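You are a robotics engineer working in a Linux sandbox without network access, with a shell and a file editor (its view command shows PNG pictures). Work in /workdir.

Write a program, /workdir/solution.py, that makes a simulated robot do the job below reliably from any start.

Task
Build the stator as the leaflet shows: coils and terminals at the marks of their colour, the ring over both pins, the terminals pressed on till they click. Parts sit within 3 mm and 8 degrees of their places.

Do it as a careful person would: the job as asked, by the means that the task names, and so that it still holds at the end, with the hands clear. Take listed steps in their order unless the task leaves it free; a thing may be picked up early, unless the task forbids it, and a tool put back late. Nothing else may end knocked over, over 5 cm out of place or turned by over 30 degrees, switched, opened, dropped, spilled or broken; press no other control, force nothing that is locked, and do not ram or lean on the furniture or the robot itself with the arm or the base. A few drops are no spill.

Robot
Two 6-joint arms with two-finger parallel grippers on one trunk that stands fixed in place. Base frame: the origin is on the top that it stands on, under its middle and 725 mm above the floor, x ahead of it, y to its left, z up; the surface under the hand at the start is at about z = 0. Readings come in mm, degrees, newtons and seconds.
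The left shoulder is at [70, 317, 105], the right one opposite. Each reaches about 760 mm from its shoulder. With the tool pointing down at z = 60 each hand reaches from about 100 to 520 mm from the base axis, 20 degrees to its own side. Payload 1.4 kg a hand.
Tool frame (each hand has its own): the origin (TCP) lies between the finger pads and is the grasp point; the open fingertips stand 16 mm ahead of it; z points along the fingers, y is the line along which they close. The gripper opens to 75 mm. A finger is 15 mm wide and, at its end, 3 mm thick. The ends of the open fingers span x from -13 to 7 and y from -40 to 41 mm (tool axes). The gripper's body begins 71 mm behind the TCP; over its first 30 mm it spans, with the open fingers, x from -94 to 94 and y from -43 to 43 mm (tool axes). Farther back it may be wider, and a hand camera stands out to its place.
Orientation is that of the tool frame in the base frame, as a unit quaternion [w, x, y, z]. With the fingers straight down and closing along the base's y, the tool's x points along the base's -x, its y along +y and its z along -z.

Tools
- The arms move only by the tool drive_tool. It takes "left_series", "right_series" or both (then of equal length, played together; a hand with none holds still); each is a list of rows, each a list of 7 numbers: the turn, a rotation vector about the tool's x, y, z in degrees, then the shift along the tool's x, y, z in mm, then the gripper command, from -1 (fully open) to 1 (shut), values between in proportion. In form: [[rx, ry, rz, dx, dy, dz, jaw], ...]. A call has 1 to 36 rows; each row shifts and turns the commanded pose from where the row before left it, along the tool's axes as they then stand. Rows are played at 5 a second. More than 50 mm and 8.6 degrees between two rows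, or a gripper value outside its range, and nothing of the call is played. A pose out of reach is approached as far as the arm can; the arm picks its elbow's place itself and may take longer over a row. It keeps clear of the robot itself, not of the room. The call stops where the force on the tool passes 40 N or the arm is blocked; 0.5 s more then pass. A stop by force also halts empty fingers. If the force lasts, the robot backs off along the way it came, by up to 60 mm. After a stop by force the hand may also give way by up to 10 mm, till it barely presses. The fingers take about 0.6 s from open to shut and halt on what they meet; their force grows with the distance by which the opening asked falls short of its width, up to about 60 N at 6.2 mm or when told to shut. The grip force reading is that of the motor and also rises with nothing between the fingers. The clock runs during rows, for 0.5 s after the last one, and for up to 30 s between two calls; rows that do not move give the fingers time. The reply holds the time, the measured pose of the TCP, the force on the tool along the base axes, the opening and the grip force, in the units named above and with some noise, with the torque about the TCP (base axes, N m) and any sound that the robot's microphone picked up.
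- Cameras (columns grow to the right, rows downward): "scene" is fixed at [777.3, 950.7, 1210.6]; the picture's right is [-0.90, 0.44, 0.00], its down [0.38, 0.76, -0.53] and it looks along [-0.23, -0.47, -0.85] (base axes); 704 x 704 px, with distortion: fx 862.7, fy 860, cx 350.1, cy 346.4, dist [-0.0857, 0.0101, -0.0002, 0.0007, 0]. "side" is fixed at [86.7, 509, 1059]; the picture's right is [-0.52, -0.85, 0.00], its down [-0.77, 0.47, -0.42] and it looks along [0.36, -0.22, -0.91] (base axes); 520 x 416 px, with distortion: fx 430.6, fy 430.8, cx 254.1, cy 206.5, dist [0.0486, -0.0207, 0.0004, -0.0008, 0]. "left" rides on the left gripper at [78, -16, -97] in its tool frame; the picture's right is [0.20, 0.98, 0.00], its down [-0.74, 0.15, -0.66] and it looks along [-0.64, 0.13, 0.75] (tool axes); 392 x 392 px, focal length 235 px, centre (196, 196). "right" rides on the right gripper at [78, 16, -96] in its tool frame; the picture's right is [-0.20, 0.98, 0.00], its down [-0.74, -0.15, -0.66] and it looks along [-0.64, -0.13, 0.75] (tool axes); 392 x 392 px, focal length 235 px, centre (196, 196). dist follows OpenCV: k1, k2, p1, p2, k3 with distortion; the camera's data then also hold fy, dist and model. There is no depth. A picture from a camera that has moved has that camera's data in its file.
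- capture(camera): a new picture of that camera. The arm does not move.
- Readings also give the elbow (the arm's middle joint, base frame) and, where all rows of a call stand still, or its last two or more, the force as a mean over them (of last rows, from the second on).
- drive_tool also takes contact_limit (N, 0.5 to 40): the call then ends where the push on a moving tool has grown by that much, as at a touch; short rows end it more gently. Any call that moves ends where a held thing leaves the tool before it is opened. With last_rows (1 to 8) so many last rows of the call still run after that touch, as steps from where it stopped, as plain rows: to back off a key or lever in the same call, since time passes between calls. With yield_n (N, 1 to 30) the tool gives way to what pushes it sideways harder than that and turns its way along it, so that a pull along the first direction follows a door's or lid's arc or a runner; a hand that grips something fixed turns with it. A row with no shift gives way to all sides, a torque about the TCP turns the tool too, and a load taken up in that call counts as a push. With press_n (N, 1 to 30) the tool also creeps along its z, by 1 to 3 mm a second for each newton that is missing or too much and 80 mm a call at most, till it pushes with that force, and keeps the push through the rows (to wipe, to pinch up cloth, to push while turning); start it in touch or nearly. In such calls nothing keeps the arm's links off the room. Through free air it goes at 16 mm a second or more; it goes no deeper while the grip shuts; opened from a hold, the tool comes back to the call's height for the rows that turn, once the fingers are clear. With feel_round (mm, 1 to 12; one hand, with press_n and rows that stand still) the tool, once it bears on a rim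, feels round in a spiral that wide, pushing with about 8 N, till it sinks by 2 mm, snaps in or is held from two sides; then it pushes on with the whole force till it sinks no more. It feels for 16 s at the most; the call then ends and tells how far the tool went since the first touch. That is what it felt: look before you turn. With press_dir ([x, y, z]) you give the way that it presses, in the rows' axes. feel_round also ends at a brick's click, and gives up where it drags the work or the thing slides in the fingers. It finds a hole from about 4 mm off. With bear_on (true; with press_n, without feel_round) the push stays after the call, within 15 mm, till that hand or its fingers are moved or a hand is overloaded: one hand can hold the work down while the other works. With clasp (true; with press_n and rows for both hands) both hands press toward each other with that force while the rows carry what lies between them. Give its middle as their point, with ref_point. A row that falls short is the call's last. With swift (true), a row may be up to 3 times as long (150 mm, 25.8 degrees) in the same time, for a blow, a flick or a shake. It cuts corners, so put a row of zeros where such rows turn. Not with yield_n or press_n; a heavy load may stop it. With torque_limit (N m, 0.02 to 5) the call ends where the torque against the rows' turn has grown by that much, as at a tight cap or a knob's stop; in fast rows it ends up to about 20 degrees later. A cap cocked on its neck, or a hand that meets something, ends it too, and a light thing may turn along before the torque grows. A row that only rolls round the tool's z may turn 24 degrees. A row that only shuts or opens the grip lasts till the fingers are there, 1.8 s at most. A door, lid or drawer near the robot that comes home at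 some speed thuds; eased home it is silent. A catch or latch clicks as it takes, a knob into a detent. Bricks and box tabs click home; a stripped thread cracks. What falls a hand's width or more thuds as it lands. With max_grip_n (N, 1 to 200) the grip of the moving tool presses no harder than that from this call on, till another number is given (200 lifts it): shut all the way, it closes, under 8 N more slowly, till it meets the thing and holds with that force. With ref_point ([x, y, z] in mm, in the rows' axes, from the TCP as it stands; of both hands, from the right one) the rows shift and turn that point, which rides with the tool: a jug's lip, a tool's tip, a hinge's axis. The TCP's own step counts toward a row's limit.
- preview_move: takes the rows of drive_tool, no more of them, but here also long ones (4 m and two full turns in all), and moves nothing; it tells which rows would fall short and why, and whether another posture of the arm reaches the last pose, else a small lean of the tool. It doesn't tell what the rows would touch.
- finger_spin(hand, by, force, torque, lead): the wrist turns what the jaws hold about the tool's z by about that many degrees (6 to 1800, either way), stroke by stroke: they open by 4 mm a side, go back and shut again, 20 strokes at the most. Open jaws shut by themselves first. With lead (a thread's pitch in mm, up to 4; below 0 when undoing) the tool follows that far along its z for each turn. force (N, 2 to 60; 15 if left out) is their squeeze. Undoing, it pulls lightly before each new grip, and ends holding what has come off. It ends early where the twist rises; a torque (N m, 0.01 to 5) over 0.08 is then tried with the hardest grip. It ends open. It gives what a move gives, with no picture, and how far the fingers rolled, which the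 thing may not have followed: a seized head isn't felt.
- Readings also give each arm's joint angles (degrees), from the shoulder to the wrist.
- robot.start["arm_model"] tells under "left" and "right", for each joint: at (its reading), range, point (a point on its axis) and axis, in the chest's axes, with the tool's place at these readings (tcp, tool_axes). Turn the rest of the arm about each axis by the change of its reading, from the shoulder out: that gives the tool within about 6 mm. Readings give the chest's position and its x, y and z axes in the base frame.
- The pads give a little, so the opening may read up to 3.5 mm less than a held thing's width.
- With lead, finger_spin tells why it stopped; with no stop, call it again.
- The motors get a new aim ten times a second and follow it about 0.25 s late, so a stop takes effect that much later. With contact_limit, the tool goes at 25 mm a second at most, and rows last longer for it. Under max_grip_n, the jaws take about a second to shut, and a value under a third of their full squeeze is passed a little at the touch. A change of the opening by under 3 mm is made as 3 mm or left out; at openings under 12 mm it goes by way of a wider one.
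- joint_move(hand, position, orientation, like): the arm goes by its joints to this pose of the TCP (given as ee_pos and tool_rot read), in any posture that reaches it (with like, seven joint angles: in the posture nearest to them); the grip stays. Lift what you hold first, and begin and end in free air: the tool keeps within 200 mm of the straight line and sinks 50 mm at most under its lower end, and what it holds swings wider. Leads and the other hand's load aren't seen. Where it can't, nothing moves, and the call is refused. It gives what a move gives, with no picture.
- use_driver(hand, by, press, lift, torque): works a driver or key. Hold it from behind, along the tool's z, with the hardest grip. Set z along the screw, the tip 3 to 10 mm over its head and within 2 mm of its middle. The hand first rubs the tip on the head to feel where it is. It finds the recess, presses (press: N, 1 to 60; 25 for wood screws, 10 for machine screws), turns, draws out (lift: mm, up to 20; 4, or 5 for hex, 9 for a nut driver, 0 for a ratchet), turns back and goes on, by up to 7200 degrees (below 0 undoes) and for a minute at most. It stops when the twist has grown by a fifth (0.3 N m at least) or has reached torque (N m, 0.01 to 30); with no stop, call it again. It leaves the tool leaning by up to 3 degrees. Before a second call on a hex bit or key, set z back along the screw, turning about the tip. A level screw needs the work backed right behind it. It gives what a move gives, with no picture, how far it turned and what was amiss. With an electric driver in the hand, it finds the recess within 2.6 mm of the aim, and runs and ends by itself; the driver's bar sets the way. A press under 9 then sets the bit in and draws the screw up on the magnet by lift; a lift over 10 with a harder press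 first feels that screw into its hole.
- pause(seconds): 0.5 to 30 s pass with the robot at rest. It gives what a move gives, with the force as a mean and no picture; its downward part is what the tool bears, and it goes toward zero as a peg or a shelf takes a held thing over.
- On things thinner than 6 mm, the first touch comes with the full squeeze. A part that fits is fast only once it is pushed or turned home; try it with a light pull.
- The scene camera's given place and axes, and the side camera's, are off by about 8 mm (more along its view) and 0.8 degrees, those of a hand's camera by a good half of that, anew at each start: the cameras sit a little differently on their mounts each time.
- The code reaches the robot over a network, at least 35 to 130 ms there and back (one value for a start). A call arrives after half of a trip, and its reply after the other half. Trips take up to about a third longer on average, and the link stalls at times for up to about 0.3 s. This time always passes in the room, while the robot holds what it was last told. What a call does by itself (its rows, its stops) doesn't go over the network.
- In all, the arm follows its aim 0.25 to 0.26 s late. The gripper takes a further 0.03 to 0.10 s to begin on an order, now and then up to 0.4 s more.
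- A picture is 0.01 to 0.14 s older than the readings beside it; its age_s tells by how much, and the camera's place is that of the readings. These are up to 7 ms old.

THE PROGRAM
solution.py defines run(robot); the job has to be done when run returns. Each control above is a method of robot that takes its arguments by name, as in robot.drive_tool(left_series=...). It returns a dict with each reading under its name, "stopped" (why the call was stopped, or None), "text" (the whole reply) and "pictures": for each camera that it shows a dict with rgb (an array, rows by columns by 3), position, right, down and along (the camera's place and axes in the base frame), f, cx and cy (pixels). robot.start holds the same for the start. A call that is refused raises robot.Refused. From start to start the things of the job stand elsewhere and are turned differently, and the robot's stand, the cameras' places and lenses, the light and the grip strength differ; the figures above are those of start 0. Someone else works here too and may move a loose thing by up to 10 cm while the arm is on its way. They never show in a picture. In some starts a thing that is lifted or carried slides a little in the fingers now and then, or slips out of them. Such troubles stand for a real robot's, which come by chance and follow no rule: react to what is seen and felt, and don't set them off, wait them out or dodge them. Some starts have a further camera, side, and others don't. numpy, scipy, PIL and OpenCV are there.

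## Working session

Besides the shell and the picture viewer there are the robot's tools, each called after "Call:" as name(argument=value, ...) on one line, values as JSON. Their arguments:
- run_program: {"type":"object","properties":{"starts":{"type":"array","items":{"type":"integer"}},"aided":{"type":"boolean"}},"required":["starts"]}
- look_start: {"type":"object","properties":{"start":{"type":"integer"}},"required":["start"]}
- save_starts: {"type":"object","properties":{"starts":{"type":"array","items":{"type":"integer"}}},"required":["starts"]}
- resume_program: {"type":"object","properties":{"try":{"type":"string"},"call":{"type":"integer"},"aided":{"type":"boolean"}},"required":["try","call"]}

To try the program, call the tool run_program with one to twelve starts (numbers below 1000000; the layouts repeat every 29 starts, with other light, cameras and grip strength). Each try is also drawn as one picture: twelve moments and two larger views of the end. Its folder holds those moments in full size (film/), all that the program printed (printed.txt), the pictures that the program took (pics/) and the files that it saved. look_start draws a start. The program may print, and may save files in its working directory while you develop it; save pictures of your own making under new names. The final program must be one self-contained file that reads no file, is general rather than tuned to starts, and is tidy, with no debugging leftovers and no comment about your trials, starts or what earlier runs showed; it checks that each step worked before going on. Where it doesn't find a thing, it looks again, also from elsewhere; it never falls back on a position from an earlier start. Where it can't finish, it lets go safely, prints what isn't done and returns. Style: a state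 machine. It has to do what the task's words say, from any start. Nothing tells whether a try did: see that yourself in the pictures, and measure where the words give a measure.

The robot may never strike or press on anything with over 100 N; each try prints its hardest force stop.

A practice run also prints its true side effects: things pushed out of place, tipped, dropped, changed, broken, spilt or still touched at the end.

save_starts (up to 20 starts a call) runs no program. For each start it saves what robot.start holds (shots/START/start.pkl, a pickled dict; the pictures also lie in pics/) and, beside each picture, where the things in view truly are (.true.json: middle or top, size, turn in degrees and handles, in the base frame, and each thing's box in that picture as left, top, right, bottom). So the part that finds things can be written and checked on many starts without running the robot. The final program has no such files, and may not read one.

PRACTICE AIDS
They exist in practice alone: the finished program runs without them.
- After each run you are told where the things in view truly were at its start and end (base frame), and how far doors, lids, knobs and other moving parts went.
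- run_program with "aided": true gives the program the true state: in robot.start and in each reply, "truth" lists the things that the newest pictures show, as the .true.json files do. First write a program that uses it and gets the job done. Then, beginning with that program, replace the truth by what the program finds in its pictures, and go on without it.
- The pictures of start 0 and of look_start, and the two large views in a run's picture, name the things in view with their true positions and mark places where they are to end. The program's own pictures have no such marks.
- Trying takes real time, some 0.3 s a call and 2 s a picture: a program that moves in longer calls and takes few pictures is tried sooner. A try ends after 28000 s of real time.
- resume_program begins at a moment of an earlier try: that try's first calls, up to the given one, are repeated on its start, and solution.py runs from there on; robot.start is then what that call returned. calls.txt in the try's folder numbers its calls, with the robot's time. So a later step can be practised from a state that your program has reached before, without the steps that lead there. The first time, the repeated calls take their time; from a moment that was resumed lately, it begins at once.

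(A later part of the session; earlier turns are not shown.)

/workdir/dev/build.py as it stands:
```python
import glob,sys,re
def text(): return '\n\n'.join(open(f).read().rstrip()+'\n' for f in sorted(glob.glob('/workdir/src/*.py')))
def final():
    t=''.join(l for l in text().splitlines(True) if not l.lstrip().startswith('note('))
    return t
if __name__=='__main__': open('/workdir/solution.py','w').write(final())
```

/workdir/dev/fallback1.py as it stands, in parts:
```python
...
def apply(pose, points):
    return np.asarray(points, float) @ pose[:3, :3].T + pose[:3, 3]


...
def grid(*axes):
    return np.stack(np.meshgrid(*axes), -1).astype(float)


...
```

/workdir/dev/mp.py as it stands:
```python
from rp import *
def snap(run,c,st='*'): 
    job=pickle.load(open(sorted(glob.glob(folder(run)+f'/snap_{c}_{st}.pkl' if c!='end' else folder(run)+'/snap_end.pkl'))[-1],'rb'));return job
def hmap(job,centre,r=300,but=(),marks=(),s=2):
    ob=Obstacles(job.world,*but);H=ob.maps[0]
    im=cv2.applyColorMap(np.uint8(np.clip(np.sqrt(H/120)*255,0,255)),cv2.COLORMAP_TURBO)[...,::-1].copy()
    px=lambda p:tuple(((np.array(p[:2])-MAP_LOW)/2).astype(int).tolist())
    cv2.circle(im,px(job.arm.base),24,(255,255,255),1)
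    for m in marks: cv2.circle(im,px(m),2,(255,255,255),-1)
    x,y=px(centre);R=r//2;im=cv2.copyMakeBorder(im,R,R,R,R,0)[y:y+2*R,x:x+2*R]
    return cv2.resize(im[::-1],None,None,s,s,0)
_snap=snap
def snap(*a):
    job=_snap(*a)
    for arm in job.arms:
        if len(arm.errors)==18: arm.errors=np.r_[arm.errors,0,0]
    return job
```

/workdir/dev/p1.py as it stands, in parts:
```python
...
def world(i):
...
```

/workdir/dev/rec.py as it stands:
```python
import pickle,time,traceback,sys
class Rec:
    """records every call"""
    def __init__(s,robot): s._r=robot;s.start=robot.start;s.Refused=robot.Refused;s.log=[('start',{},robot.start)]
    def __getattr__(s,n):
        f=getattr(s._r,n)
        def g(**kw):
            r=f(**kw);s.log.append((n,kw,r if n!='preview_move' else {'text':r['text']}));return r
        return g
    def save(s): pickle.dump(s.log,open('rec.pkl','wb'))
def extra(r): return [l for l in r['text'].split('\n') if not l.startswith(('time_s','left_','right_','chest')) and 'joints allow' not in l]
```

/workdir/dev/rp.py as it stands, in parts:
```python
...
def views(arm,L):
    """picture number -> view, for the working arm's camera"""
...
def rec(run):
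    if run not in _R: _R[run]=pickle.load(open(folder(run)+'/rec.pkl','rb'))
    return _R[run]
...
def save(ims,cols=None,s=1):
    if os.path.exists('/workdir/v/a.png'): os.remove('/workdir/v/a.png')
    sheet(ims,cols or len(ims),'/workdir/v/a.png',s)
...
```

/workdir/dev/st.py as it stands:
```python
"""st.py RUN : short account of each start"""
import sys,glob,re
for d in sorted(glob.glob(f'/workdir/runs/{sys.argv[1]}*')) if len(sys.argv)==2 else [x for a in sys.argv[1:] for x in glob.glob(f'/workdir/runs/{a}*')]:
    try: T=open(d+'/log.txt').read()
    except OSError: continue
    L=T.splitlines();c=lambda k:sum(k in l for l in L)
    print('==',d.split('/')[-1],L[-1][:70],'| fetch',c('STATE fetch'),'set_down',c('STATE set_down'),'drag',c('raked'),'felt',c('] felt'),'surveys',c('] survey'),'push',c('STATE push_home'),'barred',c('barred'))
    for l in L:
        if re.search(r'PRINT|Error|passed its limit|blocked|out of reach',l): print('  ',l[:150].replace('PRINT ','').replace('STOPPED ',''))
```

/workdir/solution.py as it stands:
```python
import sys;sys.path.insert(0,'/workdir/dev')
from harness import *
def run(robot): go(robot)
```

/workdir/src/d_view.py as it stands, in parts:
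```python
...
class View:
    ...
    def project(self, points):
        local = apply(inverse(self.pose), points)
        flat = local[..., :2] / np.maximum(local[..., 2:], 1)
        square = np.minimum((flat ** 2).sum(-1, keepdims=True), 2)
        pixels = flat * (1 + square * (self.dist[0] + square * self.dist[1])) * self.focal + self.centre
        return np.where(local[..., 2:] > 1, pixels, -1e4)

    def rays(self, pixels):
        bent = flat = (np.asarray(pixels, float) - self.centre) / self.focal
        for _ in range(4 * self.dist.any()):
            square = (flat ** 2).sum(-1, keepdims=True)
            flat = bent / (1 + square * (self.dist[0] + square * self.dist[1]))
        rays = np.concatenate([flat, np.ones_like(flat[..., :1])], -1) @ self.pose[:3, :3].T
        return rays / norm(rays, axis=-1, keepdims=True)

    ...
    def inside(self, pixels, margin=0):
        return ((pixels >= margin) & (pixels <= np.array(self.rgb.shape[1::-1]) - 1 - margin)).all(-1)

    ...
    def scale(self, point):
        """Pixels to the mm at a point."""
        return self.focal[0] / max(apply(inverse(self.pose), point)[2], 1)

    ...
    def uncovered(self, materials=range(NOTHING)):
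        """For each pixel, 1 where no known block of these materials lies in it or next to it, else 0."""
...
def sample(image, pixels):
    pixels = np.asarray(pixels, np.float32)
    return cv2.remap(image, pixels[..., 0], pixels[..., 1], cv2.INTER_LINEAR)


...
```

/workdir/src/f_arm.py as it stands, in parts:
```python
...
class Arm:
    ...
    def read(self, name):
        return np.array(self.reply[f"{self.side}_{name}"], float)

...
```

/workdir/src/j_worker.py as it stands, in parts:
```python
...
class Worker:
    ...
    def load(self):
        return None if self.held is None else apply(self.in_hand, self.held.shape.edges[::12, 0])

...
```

Call:
run_program(starts=[11,20,22,23,24,25,27,4])

```text
start 11: the program ran to its end; ended at 977 s after 753 calls; force stops 0; side effects: none; picture: runs/034_start11/film.png
truly, at the start (base frame, mm): red coil middle [182.0, -14.0, 31.0], turned -88.0 degrees; red coil middle [307.0, -377.0, 28.0], turned -124.0 degrees; yellow coil middle [185.0, -83.0, 31.0], turned -88.0 degrees; yellow coil middle [185.0, -428.0, 31.0], turned -90.0 degrees; blue coil middle [132.0, -15.0, 31.0], turned -88.0 degrees; blue coil middle [370.0, -460.0, 26.0], turned 46.0 degrees; red coil middle [185.0, -498.0, 31.0], turned -90.0 degrees; red coil middle [96.0, -69.0, 27.0], turned 14.0 degrees; yellow coil middle [235.0, -498.0, 31.0], turned -90.0 degrees; yellow coil middle [389.0, -19.0, 26.0], turned -31.0 degrees; blue coil middle [235.0, -428.0, 31.0], turned -90.0 degrees; blue coil middle [326.0, -65.0, 26.0], turned -11.0 degrees; connection ring middle [247.0, 152.0, 13.0], turned -103.0 degrees; red terminal middle [108.0, -562.0, 8.0], turned -65.0 degrees; yellow terminal middle [172.0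, -586.0, 8.0], turned -84.0 degrees; blue terminal middle [289.0, -635.0, 8.0], turned 176.0 degrees
truly, at the end (base frame, mm): red coil middle [270.0, -198.0, 46.0], turned 90.0 degrees; red coil middle [270.0, -302.0, 46.0], turned -88.0 degrees; yellow coil middle [316.0, -276.0, 46.0], turned -29.0 degrees; yellow coil middle [217.0, -249.0, 46.0], turned -179.0 degrees; blue coil middle [296.0, -205.0, 46.0], turned 61.0 degrees; blue coil middle [316.0, -224.0, 46.0], turned 31.0 degrees; red coil middle [244.0, -205.0, 46.0], turned 120.0 degrees; red coil middle [296.0, -296.0, 46.0], turned -60.0 degrees; yellow coil middle [323.0, -250.0, 46.0], turned 0.0 degrees; yellow coil middle [224.0, -224.0, 46.0], turned 150.0 degrees; blue coil middle [243.0, -296.0, 46.0], turned -119.0 degrees; blue coil middle [224.0, -276.0, 46.0], turned -150.0 degrees; connection ring middle [269.0, -243.0, 84.0], turned -90.0 degrees; red terminal middle [230.0, -217.0, 99.0], turned 13.0 degrees; yellow terminal middle [218.0, -250.0, 99.0], turned -54.0 degrees; blue terminal middle [230.0, -283.0, 99.0], turned 147.0 degrees

start 20: the program ran to its end; ended at 994 s after 740 calls; force stops 0; side effects: none; picture: runs/034_start20/film.png
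truly, at the start (base frame, mm): red coil middle [255.0, -50.0, 31.0], turned -78.0 degrees; red coil middle [453.0, -475.0, 26.0], turned -52.0 degrees; yellow coil middle [270.0, -118.0, 31.0], turned -78.0 degrees; yellow coil middle [240.0, -488.0, 31.0], turned -89.0 degrees; blue coil middle [146.0, 17.0, 26.0], turned -87.0 degrees; blue coil middle [342.0, -556.0, 31.0], turned -89.0 degrees; red coil middle [129.0, -537.0, 26.0], turned -86.0 degrees; red coil middle [221.0, -129.0, 31.0], turned -78.0 degrees; yellow coil middle [292.0, -557.0, 31.0], turned -89.0 degrees; yellow coil middle [416.0, -7.0, 26.0], turned 83.0 degrees; blue coil middle [309.0, -420.0, 26.0], turned 111.0 degrees; blue coil middle [443.0, -67.0, 26.0], turned -136.0 degrees; connection ring middle [385.0, 218.0, 13.0], turned -88.0 degrees; red terminal middle [178.0, -612.0, 8.0], turned 43.0 degrees; yellow terminal middle [304.0, -643.0, 8.0], turned 32.0 degrees; blue terminal middle [345.0, -684.0, 8.0], turned 11.0 degrees
truly, at the end (base frame, mm): red coil middle [346.0, -345.0, 46.0], turned -60.0 degrees; red coil middle [294.0, -255.0, 46.0], turned 120.0 degrees; yellow coil middle [366.0, -326.0, 46.0], turned -31.0 degrees; yellow coil middle [268.0, -300.0, 46.0], turned -180.0 degrees; blue coil middle [346.0, -254.0, 46.0], turned 60.0 degrees; blue coil middle [275.0, -326.0, 46.0], turned -150.0 degrees; red coil middle [320.0, -352.0, 46.0], turned -90.0 degrees; red coil middle [320.0, -247.0, 46.0], turned 90.0 degrees; yellow coil middle [372.0, -299.0, 46.0], turned -2.0 degrees; yellow coil middle [274.0, -273.0, 46.0], turned 150.0 degrees; blue coil middle [366.0, -273.0, 46.0], turned 30.0 degrees; blue coil middle [294.0, -346.0, 46.0], turned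 -121.0 degrees; connection ring middle [320.0, -293.0, 84.0], turned -90.0 degrees; red terminal middle [281.0, -267.0, 99.0], turned -15.0 degrees; yellow terminal middle [269.0, -300.0, 99.0], turned -22.0 degrees; blue terminal middle [281.0, -333.0, 99.0], turned -83.0 degrees

start 22: the program ran to its end; ended at 1146 s after 839 calls; force stops 0; side effects: none; picture: runs/034_start22/film.png
truly, at the start (base frame, mm): red coil middle [500.0, 436.0, 31.0], turned -131.0 degrees; red coil middle [301.0, 22.0, 31.0], turned -127.0 degrees; yellow coil middle [454.0, 383.0, 31.0], turned -131.0 degrees; yellow coil middle [221.0, 82.0, 31.0], turned -127.0 degrees; blue coil middle [462.0, 469.0, 31.0], turned -131.0 degrees; blue coil middle [259.0, -34.0, 31.0], turned -127.0 degrees; red coil middle [149.0, 214.0, 26.0], turned 120.0 degrees; red coil middle [416.0, 416.0, 31.0], turned -131.0 degrees; yellow coil middle [219.0, -4.0, 31.0], turned -127.0 degrees; yellow coil middle [574.0, 283.0, 26.0], turned 37.0 degrees; blue coil middle [261.0, 52.0, 31.0], turned -127.0 degrees; blue coil middle [521.0, 253.0, 26.0], turned -49.0 degrees; connection ring middle [621.0, 572.0, 13.0], turned -107.0 degrees; red terminal middle [56.0, 117.0, 8.0], turned -24.0 degrees; yellow terminal middle [90.0, -36.0, 8.0], turned -143.0 degrees; blue terminal middle [166.0, -115.0, 8.0], turned -77.0 degrees
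truly, at the end (base frame, mm): red coil middle [405.0, 236.0, 46.0], turned 44.0 degrees; red coil middle [354.0, 147.0, 46.0], turned -105.0 degrees; yellow coil middle [381.0, 147.0, 46.0], turned -75.0 degrees; yellow coil middle [405.0, 161.0, 46.0], turned -45.0 degrees; blue coil middle [418.0, 184.0, 46.0], turned -14.0 degrees; blue coil middle [317.0, 185.0, 46.0], turned -164.0 degrees; red coil middle [381.0, 249.0, 46.0], turned 75.0 degrees; red coil middle [331.0, 161.0, 46.0], turned -136.0 degrees; yellow coil middle [331.0, 235.0, 46.0], turned 135.0 degrees; yellow coil middle [354.0, 249.0, 46.0], turned 105.0 degrees; blue coil middle [317.0, 211.0, 46.0], turned 164.0 degrees; blue coil middle [419.0, 211.0, 46.0], turned 16.0 degrees; connection ring middle [373.0, 202.0, 84.0], turned -135.0 degrees; red terminal middle [364.0, 248.0, 99.0], turned 74.0 degrees; yellow terminal middle [332.0, 234.0, 99.0], turned -101.0 degrees; blue terminal middle [317.0, 202.0, 99.0], turned 93.0 degrees

start 23: the program ran to its end; ended at 1204 s after 958 calls; force stops 0; side effects: none; picture: runs/034_start23/film.png
truly, at the start (base frame, mm): red coil middle [166.0, -138.0, 31.0], turned -43.0 degrees; red coil middle [534.0, -216.0, 26.0], turned -56.0 degrees; yellow coil middle [217.0, -186.0, 31.0], turned -43.0 degrees; yellow coil middle [253.0, -400.0, 26.0], turned -58.0 degrees; blue coil middle [132.0, -174.0, 31.0], turned -43.0 degrees; blue coil middle [553.0, -433.0, 31.0], turned -45.0 degrees; red coil middle [344.0, -456.0, 26.0], turned -146.0 degrees; red coil middle [183.0, -222.0, 31.0], turned -43.0 degrees; yellow coil middle [518.0, -468.0, 31.0], turned -45.0 degrees; yellow coil middle [280.0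, 19.0, 26.0], turned -145.0 degrees; blue coil middle [468.0, -419.0, 31.0], turned -45.0 degrees; blue coil middle [276.0, -89.0, 26.0], turned 54.0 degrees; connection ring middle [158.0, 65.0, 13.0], turned -138.0 degrees; red terminal middle [537.0, -571.0, 8.0], turned -67.0 degrees; yellow terminal middle [614.0, -408.0, 8.0], turned 139.0 degrees; blue terminal middle [703.0, -452.0, 8.0], turned -35.0 degrees
truly, at the end (base frame, mm): red coil middle [318.0, -255.0, 46.0], turned 166.0 degrees; red coil middle [330.0, -232.0, 46.0], turned 135.0 degrees; yellow coil middle [331.0, -306.0, 46.0], turned -135.0 degrees; yellow coil middle [317.0, -283.0, 46.0], turned -167.0 degrees; blue coil middle [381.0, -320.0, 46.0], turned -75.0 degrees; blue coil middle [353.0, -218.0, 46.0], turned 104.0 degrees; red coil middle [405.0, -306.0, 46.0], turned -46.0 degrees; red coil middle [419.0, -282.0, 46.0], turned -15.0 degrees; yellow coil middle [418.0, -255.0, 46.0], turned 15.0 degrees; yellow coil middle [405.0, -231.0, 46.0], turned 45.0 degrees; blue coil middle [381.0, -218.0, 46.0], turned 75.0 degrees; blue coil middle [354.0, -319.0, 46.0], turned -104.0 degrees; connection ring middle [363.0, -264.0, 84.0], turned -45.0 degrees; red terminal middle [317.0, -274.0, 99.0], turned 110.0 degrees; yellow terminal middle [332.0, -305.0, 99.0], turned 100.0 degrees; blue terminal middle [364.0, -320.0, 99.0], turned 77.0 degrees

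start 24: the program ran to its end; ended at 1112 s after 820 calls; force stops 0; side effects: none; picture: runs/034_start24/film.png
truly, at the start (base frame, mm): red coil middle [181.0, -61.0, 31.0], turned -67.0 degrees; red coil middle [513.0, -424.0, 26.0], turned 127.0 degrees; yellow coil middle [208.0, -126.0, 31.0], turned -67.0 degrees; yellow coil middle [230.0, -463.0, 31.0], turned -91.0 degrees; blue coil middle [135.0, -81.0, 31.0], turned -67.0 degrees; blue coil middle [414.0, -603.0, 26.0], turned 41.0 degrees; red coil middle [229.0, -533.0, 31.0], turned -91.0 degrees; red coil middle [162.0, -145.0, 31.0], turned -67.0 degrees; yellow coil middle [139.0, -556.0, 26.0], turned 57.0 degrees; yellow coil middle [227.0, -42.0, 31.0], turned -67.0 degrees; blue coil middle [280.0, -464.0, 31.0], turned -91.0 degrees; blue coil middle [382.0, -39.0, 26.0], turned -48.0 degrees; connection ring middle [418.0, 113.0, 13.0], turned 170.0 degrees; red terminal middle [145.0, -492.0, 8.0], turned 20.0 degrees; yellow terminal middle [232.0, -647.0, 8.0], turned -60.0 degrees; blue terminal middle [346.0, -737.0, 8.0], turned -15.0 degrees
truly, at the end (base frame, mm): red coil middle [346.0, -345.0, 46.0], turned -60.0 degrees; red coil middle [320.0, -248.0, 46.0], turned 90.0 degrees; yellow coil middle [365.0, -327.0, 46.0], turned -30.0 degrees; yellow coil middle [267.0, -300.0, 46.0], turned -180.0 degrees; blue coil middle [294.0, -346.0, 46.0], turned -120.0 degrees; blue coil middle [366.0, -274.0, 46.0], turned 30.0 degrees; red coil middle [320.0, -353.0, 46.0], turned -92.0 degrees; red coil middle [294.0, -255.0, 46.0], turned 120.0 degrees; yellow coil middle [373.0, -301.0, 46.0], turned 0.0 degrees; yellow coil middle [275.0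, -274.0, 46.0], turned 150.0 degrees; blue coil middle [275.0, -327.0, 46.0], turned -149.0 degrees; blue coil middle [347.0, -255.0, 46.0], turned 61.0 degrees; connection ring middle [320.0, -293.0, 84.0], turned -90.0 degrees; red terminal middle [281.0, -267.0, 99.0], turned -84.0 degrees; yellow terminal middle [269.0, -300.0, 99.0], turned 84.0 degrees; blue terminal middle [281.0, -333.0, 99.0], turned 91.0 degrees

start 25: the program ran to its end; ended at 1281 s after 916 calls; force stops 0; side effects: none; picture: runs/034_start25/film.png
truly, at the start (base frame, mm): red coil middle [200.0, -44.0, 31.0], turned -89.0 degrees; red coil middle [412.0, -453.0, 26.0], turned 60.0 degrees; yellow coil middle [202.0, -114.0, 31.0], turned -89.0 degrees; yellow coil middle [235.0, -478.0, 31.0], turned -90.0 degrees; blue coil middle [150.0, -45.0, 31.0], turned -89.0 degrees; blue coil middle [408.0, -533.0, 26.0], turned -157.0 degrees; red coil middle [154.0, -521.0, 26.0], turned -134.0 degrees; red coil middle [68.0, -97.0, 18.0], turned -3.0 degrees; yellow coil middle [285.0, -548.0, 31.0], turned -90.0 degrees; yellow coil middle [250.0, -43.0, 31.0], turned -89.0 degrees; blue coil middle [285.0, -478.0, 31.0], turned -90.0 degrees; blue coil middle [345.0, -73.0, 26.0], turned 109.0 degrees; connection ring middle [333.0, 181.0, 13.0], turned 174.0 degrees; red terminal middle [286.0, -646.0, 8.0], turned 49.0 degrees; yellow terminal middle [155.0, -702.0, 8.0], turned -161.0 degrees; blue terminal middle [237.0, -640.0, 8.0], turned -151.0 degrees
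truly, at the end (base frame, mm): red coil middle [294.0, -254.0, 46.0], turned 121.0 degrees; red coil middle [320.0, -247.0, 46.0], turned 90.0 degrees; yellow coil middle [366.0, -326.0, 46.0], turned -30.0 degrees; yellow coil middle [275.0, -273.0, 46.0], turned 151.0 degrees; blue coil middle [294.0, -346.0, 46.0], turned -120.0 degrees; blue coil middle [347.0, -254.0, 46.0], turned 61.0 degrees; red coil middle [320.0, -352.0, 46.0], turned -91.0 degrees; red coil middle [346.0, -346.0, 46.0], turned -60.0 degrees; yellow coil middle [373.0, -300.0, 46.0], turned 0.0 degrees; yellow coil middle [268.0, -300.0, 46.0], turned 180.0 degrees; blue coil middle [274.0, -326.0, 46.0], turned -150.0 degrees; blue coil middle [366.0, -274.0, 46.0], turned 31.0 degrees; connection ring middle [320.0, -293.0, 84.0], turned -90.0 degrees; red terminal middle [281.0, -267.0, 99.0], turned -77.0 degrees; yellow terminal middle [269.0, -300.0, 99.0], turned 107.0 degrees; blue terminal middle [281.0, -333.0, 99.0], turned 126.0 degrees

start 27: the program ran to its end; ended at 1243 s after 905 calls; force stops 0; side effects: none; picture: runs/034_start27/film.png
truly, at the start (base frame, mm): red coil middle [194.0, -44.0, 31.0], turned -97.0 degrees; red coil middle [424.0, -473.0, 26.0], turned 15.0 degrees; yellow coil middle [185.0, -113.0, 31.0], turned -97.0 degrees; yellow coil middle [235.0, -478.0, 31.0], turned -90.0 degrees; blue coil middle [107.0, 41.0, 18.0], turned -94.0 degrees; blue coil middle [497.0, -540.0, 26.0], turned 131.0 degrees; red coil middle [235.0, -548.0, 31.0], turned -90.0 degrees; red coil middle [96.0, -80.0, 27.0], turned 5.0 degrees; yellow coil middle [285.0, -548.0, 31.0], turned -90.0 degrees; yellow coil middle [375.0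, -89.0, 26.0], turned -76.0 degrees; blue coil middle [273.0, -422.0, 27.0], turned 104.0 degrees; blue coil middle [277.0, -111.0, 27.0], turned -178.0 degrees; connection ring middle [321.0, 128.0, 13.0], turned -122.0 degrees; red terminal middle [274.0, -616.0, 8.0], turned -172.0 degrees; yellow terminal middle [255.0, -715.0, 8.0], turned 80.0 degrees; blue terminal middle [364.0, -616.0, 8.0], turned -31.0 degrees
truly, at the end (base frame, mm): red coil middle [320.0, -352.0, 46.0], turned -90.0 degrees; red coil middle [294.0, -254.0, 46.0], turned 120.0 degrees; yellow coil middle [373.0, -300.0, 46.0], turned 0.0 degrees; yellow coil middle [275.0, -273.0, 46.0], turned 151.0 degrees; blue coil middle [294.0, -346.0, 46.0], turned -120.0 degrees; blue coil middle [275.0, -327.0, 46.0], turned -150.0 degrees; red coil middle [346.0, -346.0, 46.0], turned -59.0 degrees; red coil middle [320.0, -248.0, 46.0], turned 90.0 degrees; yellow coil middle [267.0, -300.0, 46.0], turned -179.0 degrees; yellow coil middle [366.0, -326.0, 46.0], turned -30.0 degrees; blue coil middle [365.0, -273.0, 46.0], turned 29.0 degrees; blue coil middle [346.0, -255.0, 46.0], turned 60.0 degrees; connection ring middle [320.0, -293.0, 84.0], turned -90.0 degrees; red terminal middle [281.0, -267.0, 99.0], turned -100.0 degrees; yellow terminal middle [269.0, -300.0, 99.0], turned 109.0 degrees; blue terminal middle [280.0, -332.0, 99.0], turned -97.0 degrees

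start 4: the program ran to its end; ended at 1053 s after 829 calls; force stops 0; side effects: none; picture: runs/034_start4/film.png
truly, at the start (base frame, mm): red coil middle [285.0, -58.0, 31.0], turned -90.0 degrees; red coil middle [492.0, -419.0, 26.0], turned -75.0 degrees; yellow coil middle [285.0, -128.0, 31.0], turned -90.0 degrees; yellow coil middle [181.0, -485.0, 31.0], turned -95.0 degrees; blue coil middle [235.0, -58.0, 31.0], turned -90.0 degrees; blue coil middle [391.0, -468.0, 26.0], turned 146.0 degrees; red coil middle [175.0, -554.0, 31.0], turned -95.0 degrees; red coil middle [235.0, -128.0, 31.0], turned -90.0 degrees; yellow coil middle [225.0, -559.0, 31.0], turned -95.0 degrees; yellow coil middle [448.0, -12.0, 26.0], turned 140.0 degrees; blue coil middle [231.0, -489.0, 31.0], turned -95.0 degrees; blue coil middle [335.0, -128.0, 31.0], turned -90.0 degrees; connection ring middle [293.0, 140.0, 13.0], turned -156.0 degrees; red terminal middle [142.0, -654.0, 8.0], turned -10.0 degrees; yellow terminal middle [360.0, -562.0, 8.0], turned 55.0 degrees; blue terminal middle [370.0, -619.0, 8.0], turned -126.0 degrees
truly, at the end (base frame, mm): red coil middle [346.0, -346.0, 46.0], turned -61.0 degrees; red coil middle [294.0, -254.0, 46.0], turned 121.0 degrees; yellow coil middle [268.0, -300.0, 46.0], turned 179.0 degrees; yellow coil middle [372.0, -299.0, 46.0], turned -1.0 degrees; blue coil middle [294.0, -346.0, 46.0], turned -120.0 degrees; blue coil middle [366.0, -273.0, 46.0], turned 30.0 degrees; red coil middle [321.0, -353.0, 46.0], turned -91.0 degrees; red coil middle [320.0, -247.0, 46.0], turned 90.0 degrees; yellow coil middle [366.0, -326.0, 46.0], turned -30.0 degrees; yellow coil middle [274.0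, -274.0, 46.0], turned 149.0 degrees; blue coil middle [275.0, -326.0, 46.0], turned -150.0 degrees; blue coil middle [346.0, -254.0, 46.0], turned 60.0 degrees; connection ring middle [320.0, -293.0, 84.0], turned -90.0 degrees; red terminal middle [281.0, -268.0, 99.0], turned -103.0 degrees; yellow terminal middle [269.0, -301.0, 99.0], turned -57.0 degrees; blue terminal middle [281.0, -333.0, 99.0], turned -36.0 degrees
```

```bash
cd /workdir/dev; python3 st.py 034 | awk '/^==/{n=0} {if(n++<12)print}'
```

```text
== 034_start11 [753 977s p142] end real 1042 cpu 193 | fetch 24 set_down 8 drag 0 felt 0 surveys 4 push 0 barred 0
== 034_start20 [740 994s p143] end real 1060 cpu 216 | fetch 22 set_down 6 drag 0 felt 0 surveys 10 push 0 barred 0
   [685 925s p131] Trouble: the blue terminal isn't where it was.
== 034_start22 [839 1146s p153] end real 1196 cpu 222 | fetch 27 set_down 10 drag 0 felt 1 surveys 5 push 0 barred 0
   [150 260s p38] Trouble: the red coil isn't where it was.
== 034_start23 [958 1204s p172] end real 1229 cpu 218 | fetch 30 set_down 12 drag 6 felt 1 surveys 10 push 0 barred 1
   [107 195s p30] Trouble: something is under the fingers.
   [754 972s p138] Trouble: the red terminal isn't where it was.
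   [865 1102s p154] Trouble: a pose is out of reach.
   [908 1146s p161] Trouble: the blue terminal isn't where it was.
== 034_start24 [820 1112s p158] end real 1188 cpu 255 | fetch 27 set_down 8 drag 0 felt 0 surveys 7 push 0 barred 0
   [183 292s p40] Trouble: the red coil isn't gripped.
   [192 308s p42] Trouble: the red coil isn't where it was.
   [248 385s p52] Trouble: the red coil has slipped out.
   [501 695s p98] Trouble: the blue coil has slipped out.
== 034_start25 [916 1281s p168] end real 1281 cpu 271 | fetch 29 set_down 12 drag 0 felt 0 surveys 9 push 0 barred 0
   [346 527s p70] Trouble: the yellow coil has slipped out.
   [526 761s p101] Trouble: the blue coil has slipped out.
== 034_start27 [905 1243s p174] end real 1216 cpu 230 | fetch 28 set_down 11 drag 0 felt 0 surveys 21 push 0 barred 0
   [466 652s p90] Trouble: the blue coil isn't where it was.
   [517 746s p105] Trouble: the blue coil has slipped out.
   [854 1178s p163] Trouble: the blue terminal isn't where it was.
== 034_start4 [829 1053s p154] end real 1100 cpu 192 | fetch 27 set_down 9 drag 0 felt 0 surveys 5 push 0 barred 0
   [668 850s p127] Trouble: the red terminal isn't gripped.
   [674 855s p128] Trouble: the red terminal isn't where it was.
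```

```bash
cd /workdir/dev; ls ../shots | tr '\n' ' '; python3 - <<'E'
from mp import *
import glob
ims=[]
for run in sorted(glob.glob('/workdir/runs/03[34]_*')):
    r=run.split('/')[-1];job=snap(r+'/'[:0] if 0 else r,'end') if 0 else pickle.load(open(run+'/snap_end.pkl','rb'))
    L=pickle.load(open(run+'/rec.pkl','rb'));V=views(job.arm,L[:60]);lf=job.world.leaflet
    P=grid(np.linspace(-208,208,416),np.linspace(1,0,300));pts=apply(lf,np.dstack([-150*P[...,1],P[...,0],260*P[...,1]]))
    best=None
    for v in list(V.values())+[job.cameras[k][0] for k in ()]:
        px=v.project(pts);ok=v.inside(px)&(sample(v.uncovered(),px)>.5);sc=ok.mean()*v.scale(pts[150,208])*abs(v.rays(px[150,208])@lf[:3,:3]@[0.866,0,0.5])
        if best is None or sc>best[0]: best=sc,np.uint8(sample(v.rgb,px))
    ims.append(best[1])
save(ims,4)
E
```

```text
0 1 10 11 12 13 14 15 16 17 18 19 2 20 21 22 23 24 25 26 27 28 29 3 30 34 4 46 5 6 7 8 9 
```

View /workdir/v/a.png

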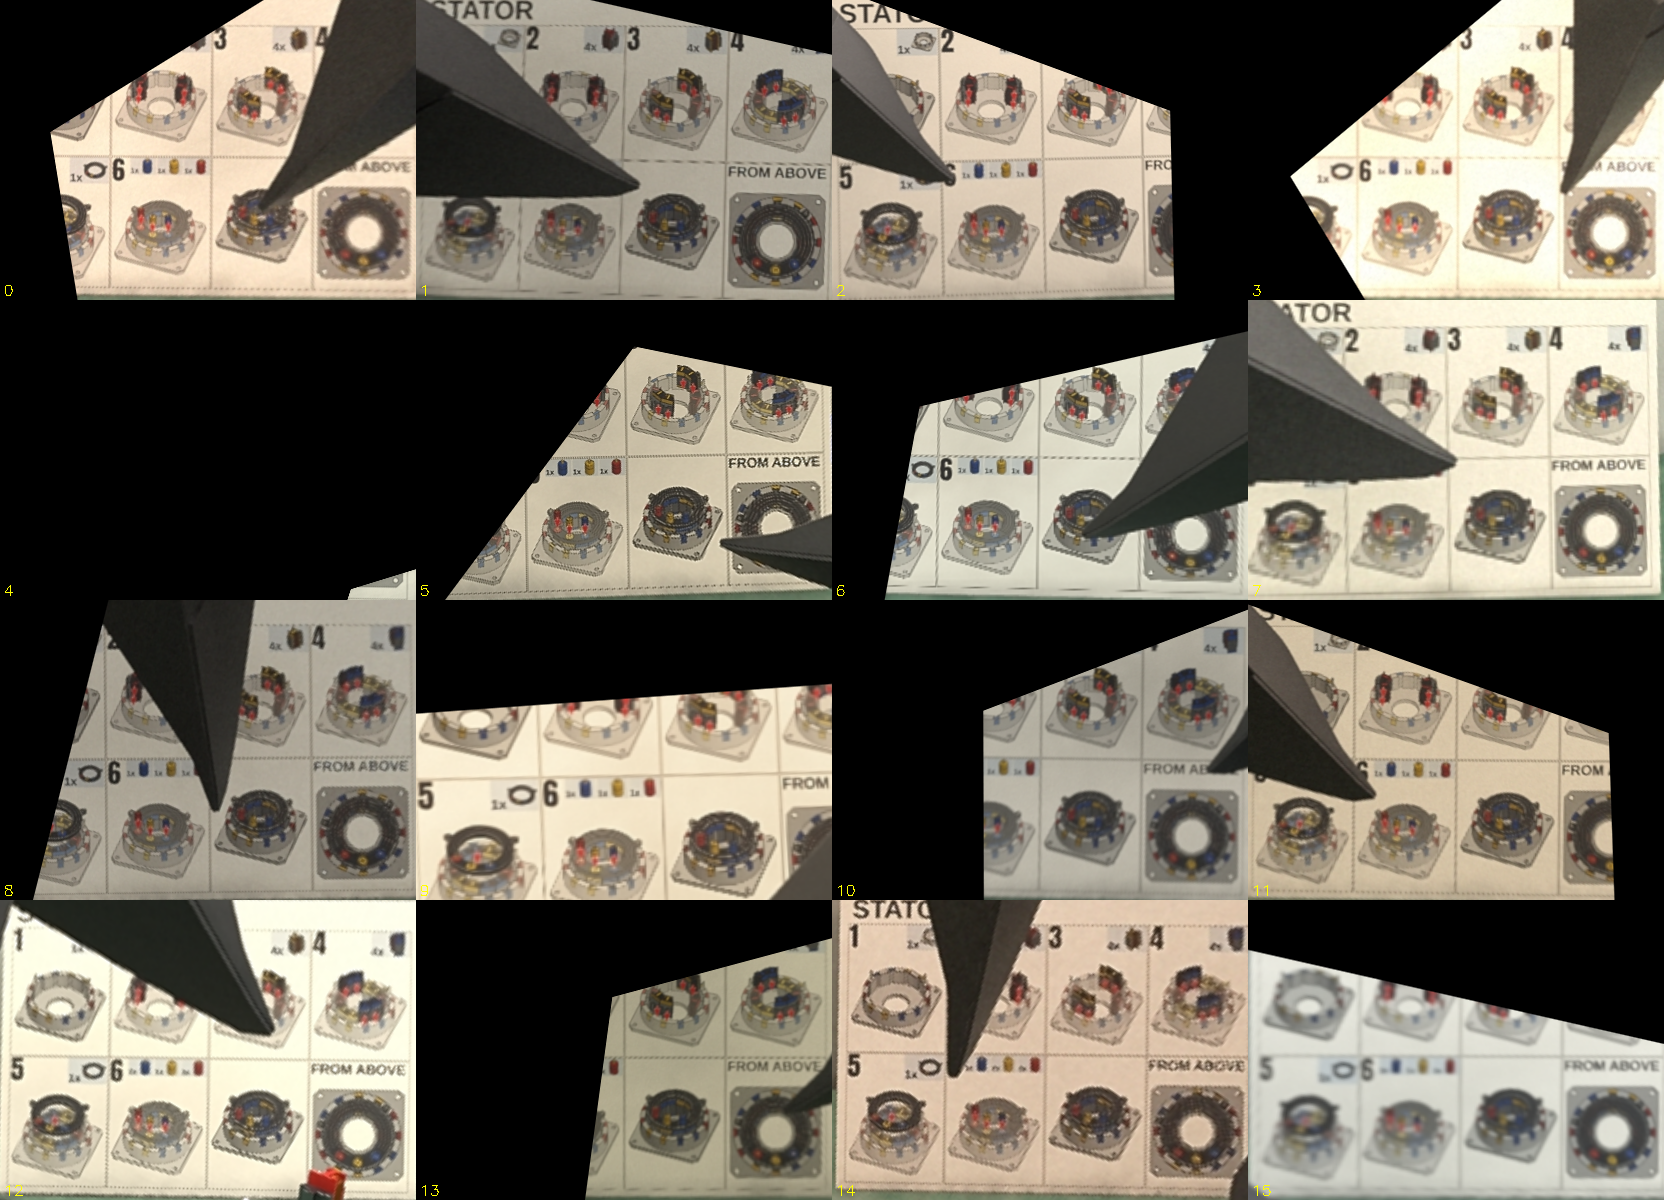

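```bash
cd /workdir; which black ruff flake8 pylint autopep8 yapf 2>/dev/null; python3 -c "import pycodestyle" 2>&1 | tail -1; python3 dev/build.py; for n in 120 125 130 135 140; do echo $n $(awk -v n=$n 'length>n' solution.py | wc -l); done; wc solution.py; grep -n "note(" solution.py; cat > dev/lint.py <<'E'
"""unused names in the built file"""
import ast,re,sys
src=open('/workdir/solution.py').read();tree=ast.parse(src)
loads=[n.id for n in ast.walk(tree) if isinstance(n,ast.Name) and isinstance(n.ctx,ast.Load)]+[n.attr for n in ast.walk(tree) if isinstance(n,ast.Attribute) and isinstance(n.ctx,ast.Load)]
for n in ast.walk(tree):
    if isinstance(n,(ast.FunctionDef,ast.ClassDef)) and n.name not in loads and not n.name.startswith('__'): print('unused def',n.name)
    if isinstance(n,ast.FunctionDef):
        st={m.id for m in ast.walk(n) if isinstance(m,ast.Name) and isinstance(m.ctx,ast.Store)}|{a.arg for a in n.args.args}
        ld={m.id for m in ast.walk(n) if isinstance(m,ast.Name) and isinstance(m.ctx,ast.Load)}
        if st-ld-{'_','self'}: print('unused local',n.name,st-ld-{'_','self'})
    if isinstance(n,ast.Attribute) and isinstance(n.ctx,ast.Store) and n.attr not in loads: print('unused attr',n.attr)
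for n in tree.body:
    if isinstance(n,ast.Assign):
        for m in ast.walk(n.targets[0]):
            if isinstance(m,ast.Name) and m.id not in loads: print('unused global',m.id)
    if isinstance(n,(ast.Import,ast.ImportFrom)):
        for a in n.names:
            if (a.asname or a.name) not in loads: print('unused import',a.name)
nodoc=[n.name for n in ast.walk(tree) if isinstance(n,ast.FunctionDef) and not ast.get_docstring(n) and n.end_lineno-n.lineno>5]
print('no docstring:',nodoc)
E
python3 dev/lint.py
```

```text
ModuleNotFoundError: No module named 'pycodestyle'
120 110
125 75
130 43
135 26
140 12
  2292  14566 119174 solution.pyTraceback (most recent call last):
  File "/workdir/dev/lint.py", line 3, in <module>
    src=open('/workdir/solution.py').read();tree=ast.parse(src)
                                                 ~~~~~~~~~^^^^^
    return compile(source, filename, mode, flags,
                   _feature_version=feature_version, optimize=optimize)
  File "<unknown>", line 1549
    if self.held and (self.arm.width < 8 or "left the tool" in (stopped or "")):
    ^^
IndentationError: expected an indented block after 'if' statement on line 1548
```

```bash
cd /workdir; wc -l src/*.py; cat dev/build.py dev/wrap.py dev/harness.py dev/lint.py dev/ed.py
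```

```text
    91 src/a_geometry.py
    82 src/b_shape.py
   101 src/c_models.py
   256 src/d_view.py
    67 src/e_kinematics.py
   170 src/f_arm.py
   263 src/g_finding.py
   151 src/h_world.py
   319 src/i_planning.py
   319 src/j_worker.py
   483 src/k_job.py
  2302 total
import glob,sys,re
def text(): return '\n\n'.join(open(f).read().rstrip()+'\n' for f in sorted(glob.glob('/workdir/src/*.py')))
def final():
    t=''.join(l for l in text().splitlines(True) if not l.lstrip().startswith('note('))
    return t
if __name__=='__main__': open('/workdir/solution.py','w').write(final())
import sys;sys.path.insert(0,'/workdir/dev')
from harness import *
def run(robot): go(robot)
"""dev wrapper: records calls, logs to file, pickles the job"""
import sys,time,pickle,traceback,builtins,os,glob
import S
from S import *
from rec import Rec,extra
def snapshot(job,name):
    keep=[(o,o.robot) for o in [job]+job.arms];views=(getattr(job,'views',None),)
    for o,_ in keep: o.robot=None
    job.views=[];cams=job.cameras;job.cameras={k:(copy.copy(v),h) for k,(v,h) in cams.items()}
    for v,_ in job.cameras.values(): v.__dict__.pop('likeness',None);v.rgb=None
    pickle.dump(job,open(name,'wb'))
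    for o,r in keep: o.robot=r
    job.views=views[0];job.cameras=cams
def _shape_reduce(s): return (tuple,())
def go(robot,body=None,resume=None):
    r=Rec(robot);f=open('log.txt','w');t0=time.time();base=resume[1] if resume else 0
    def pr(*a):
        tt=next((x[2]['time_s'] for x in r.log[::-1] if 'time_s' in x[2]),0)
        if a[0]=='STATE':
            if a[1] in('choose','fetch','set_down','insert_coil','lay_ring','fit_terminal'): snapshot(job,'snap_%d_%s.pkl'%(base+len(r.log)-1,a[1]))
            if a[1]=='choose': return
        builtins.print('[%d %.0fs p%d]'%(base+len(r.log)-1,tt,sum(x[0]=='capture' for x in r.log)),*['%.2f'%x if isinstance(x,(float,np.floating)) else np.array2string(x,precision=1) if isinstance(x,np.ndarray) and x.size<7 else x for x in a],file=f,flush=True)
    S.note=pr;S.print=lambda *a:pr('PRINT',*a);state=None
    if resume:
        job=pickle.load(open(glob.glob('/workdir/runs/%s*/snap_%d_%s.pkl'%resume)[0],'rb'))
        for o in [job]+job.arms: o.robot=r
        state=getattr(job,resume[2])
    else: job=S.Job(r)
    try: body(job,pr) if body else job.run(state)
    except BaseException: pr(traceback.format_exc())
    finally:
        pr('end real %.0f cpu %.0f'%(time.time()-t0,time.process_time()));r.save();snapshot(job,'snap_end.pkl')
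"""unused names in the built file"""
import ast,re,sys
src=open('/workdir/solution.py').read();tree=ast.parse(src)
loads=[n.id for n in ast.walk(tree) if isinstance(n,ast.Name) and isinstance(n.ctx,ast.Load)]+[n.attr for n in ast.walk(tree) if isinstance(n,ast.Attribute) and isinstance(n.ctx,ast.Load)]
for n in ast.walk(tree):
    if isinstance(n,(ast.FunctionDef,ast.ClassDef)) and n.name not in loads and not n.name.startswith('__'): print('unused def',n.name)
    if isinstance(n,ast.FunctionDef):
        st={m.id for m in ast.walk(n) if isinstance(m,ast.Name) and isinstance(m.ctx,ast.Store)}|{a.arg for a in n.args.args}
        ld={m.id for m in ast.walk(n) if isinstance(m,ast.Name) and isinstance(m.ctx,ast.Load)}
        if st-ld-{'_','self'}: print('unused local',n.name,st-ld-{'_','self'})
    if isinstance(n,ast.Attribute) and isinstance(n.ctx,ast.Store) and n.attr not in loads: print('unused attr',n.attr)
for n in tree.body:
    if isinstance(n,ast.Assign):
        for m in ast.walk(n.targets[0]):
            if isinstance(m,ast.Name) and m.id not in loads: print('unused global',m.id)
    if isinstance(n,(ast.Import,ast.ImportFrom)):
        for a in n.names:
            if (a.asname or a.name) not in loads: print('unused import',a.name)
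nodoc=[n.name for n in ast.walk(tree) if isinstance(n,ast.FunctionDef) and not ast.get_docstring(n) and n.end_lineno-n.lineno>5]
print('no docstring:',nodoc)
def sub(f,*pairs):
    import glob
    p=glob.glob('/workdir/src/'+f+'_*.py')[0];s=open(p).read()
    for a,b in zip(pairs[::2],pairs[1::2]):
        if isinstance(a,tuple):
            i=s.index(a[0]);j=s.index(a[1],i) if a[1] else len(s);s=s[:i]+b+s[j:]
        else:
            assert s.count(a)==1,(f,s.count(a),a);s=s.replace(a,b)
    open(p,'w').write(s)
```

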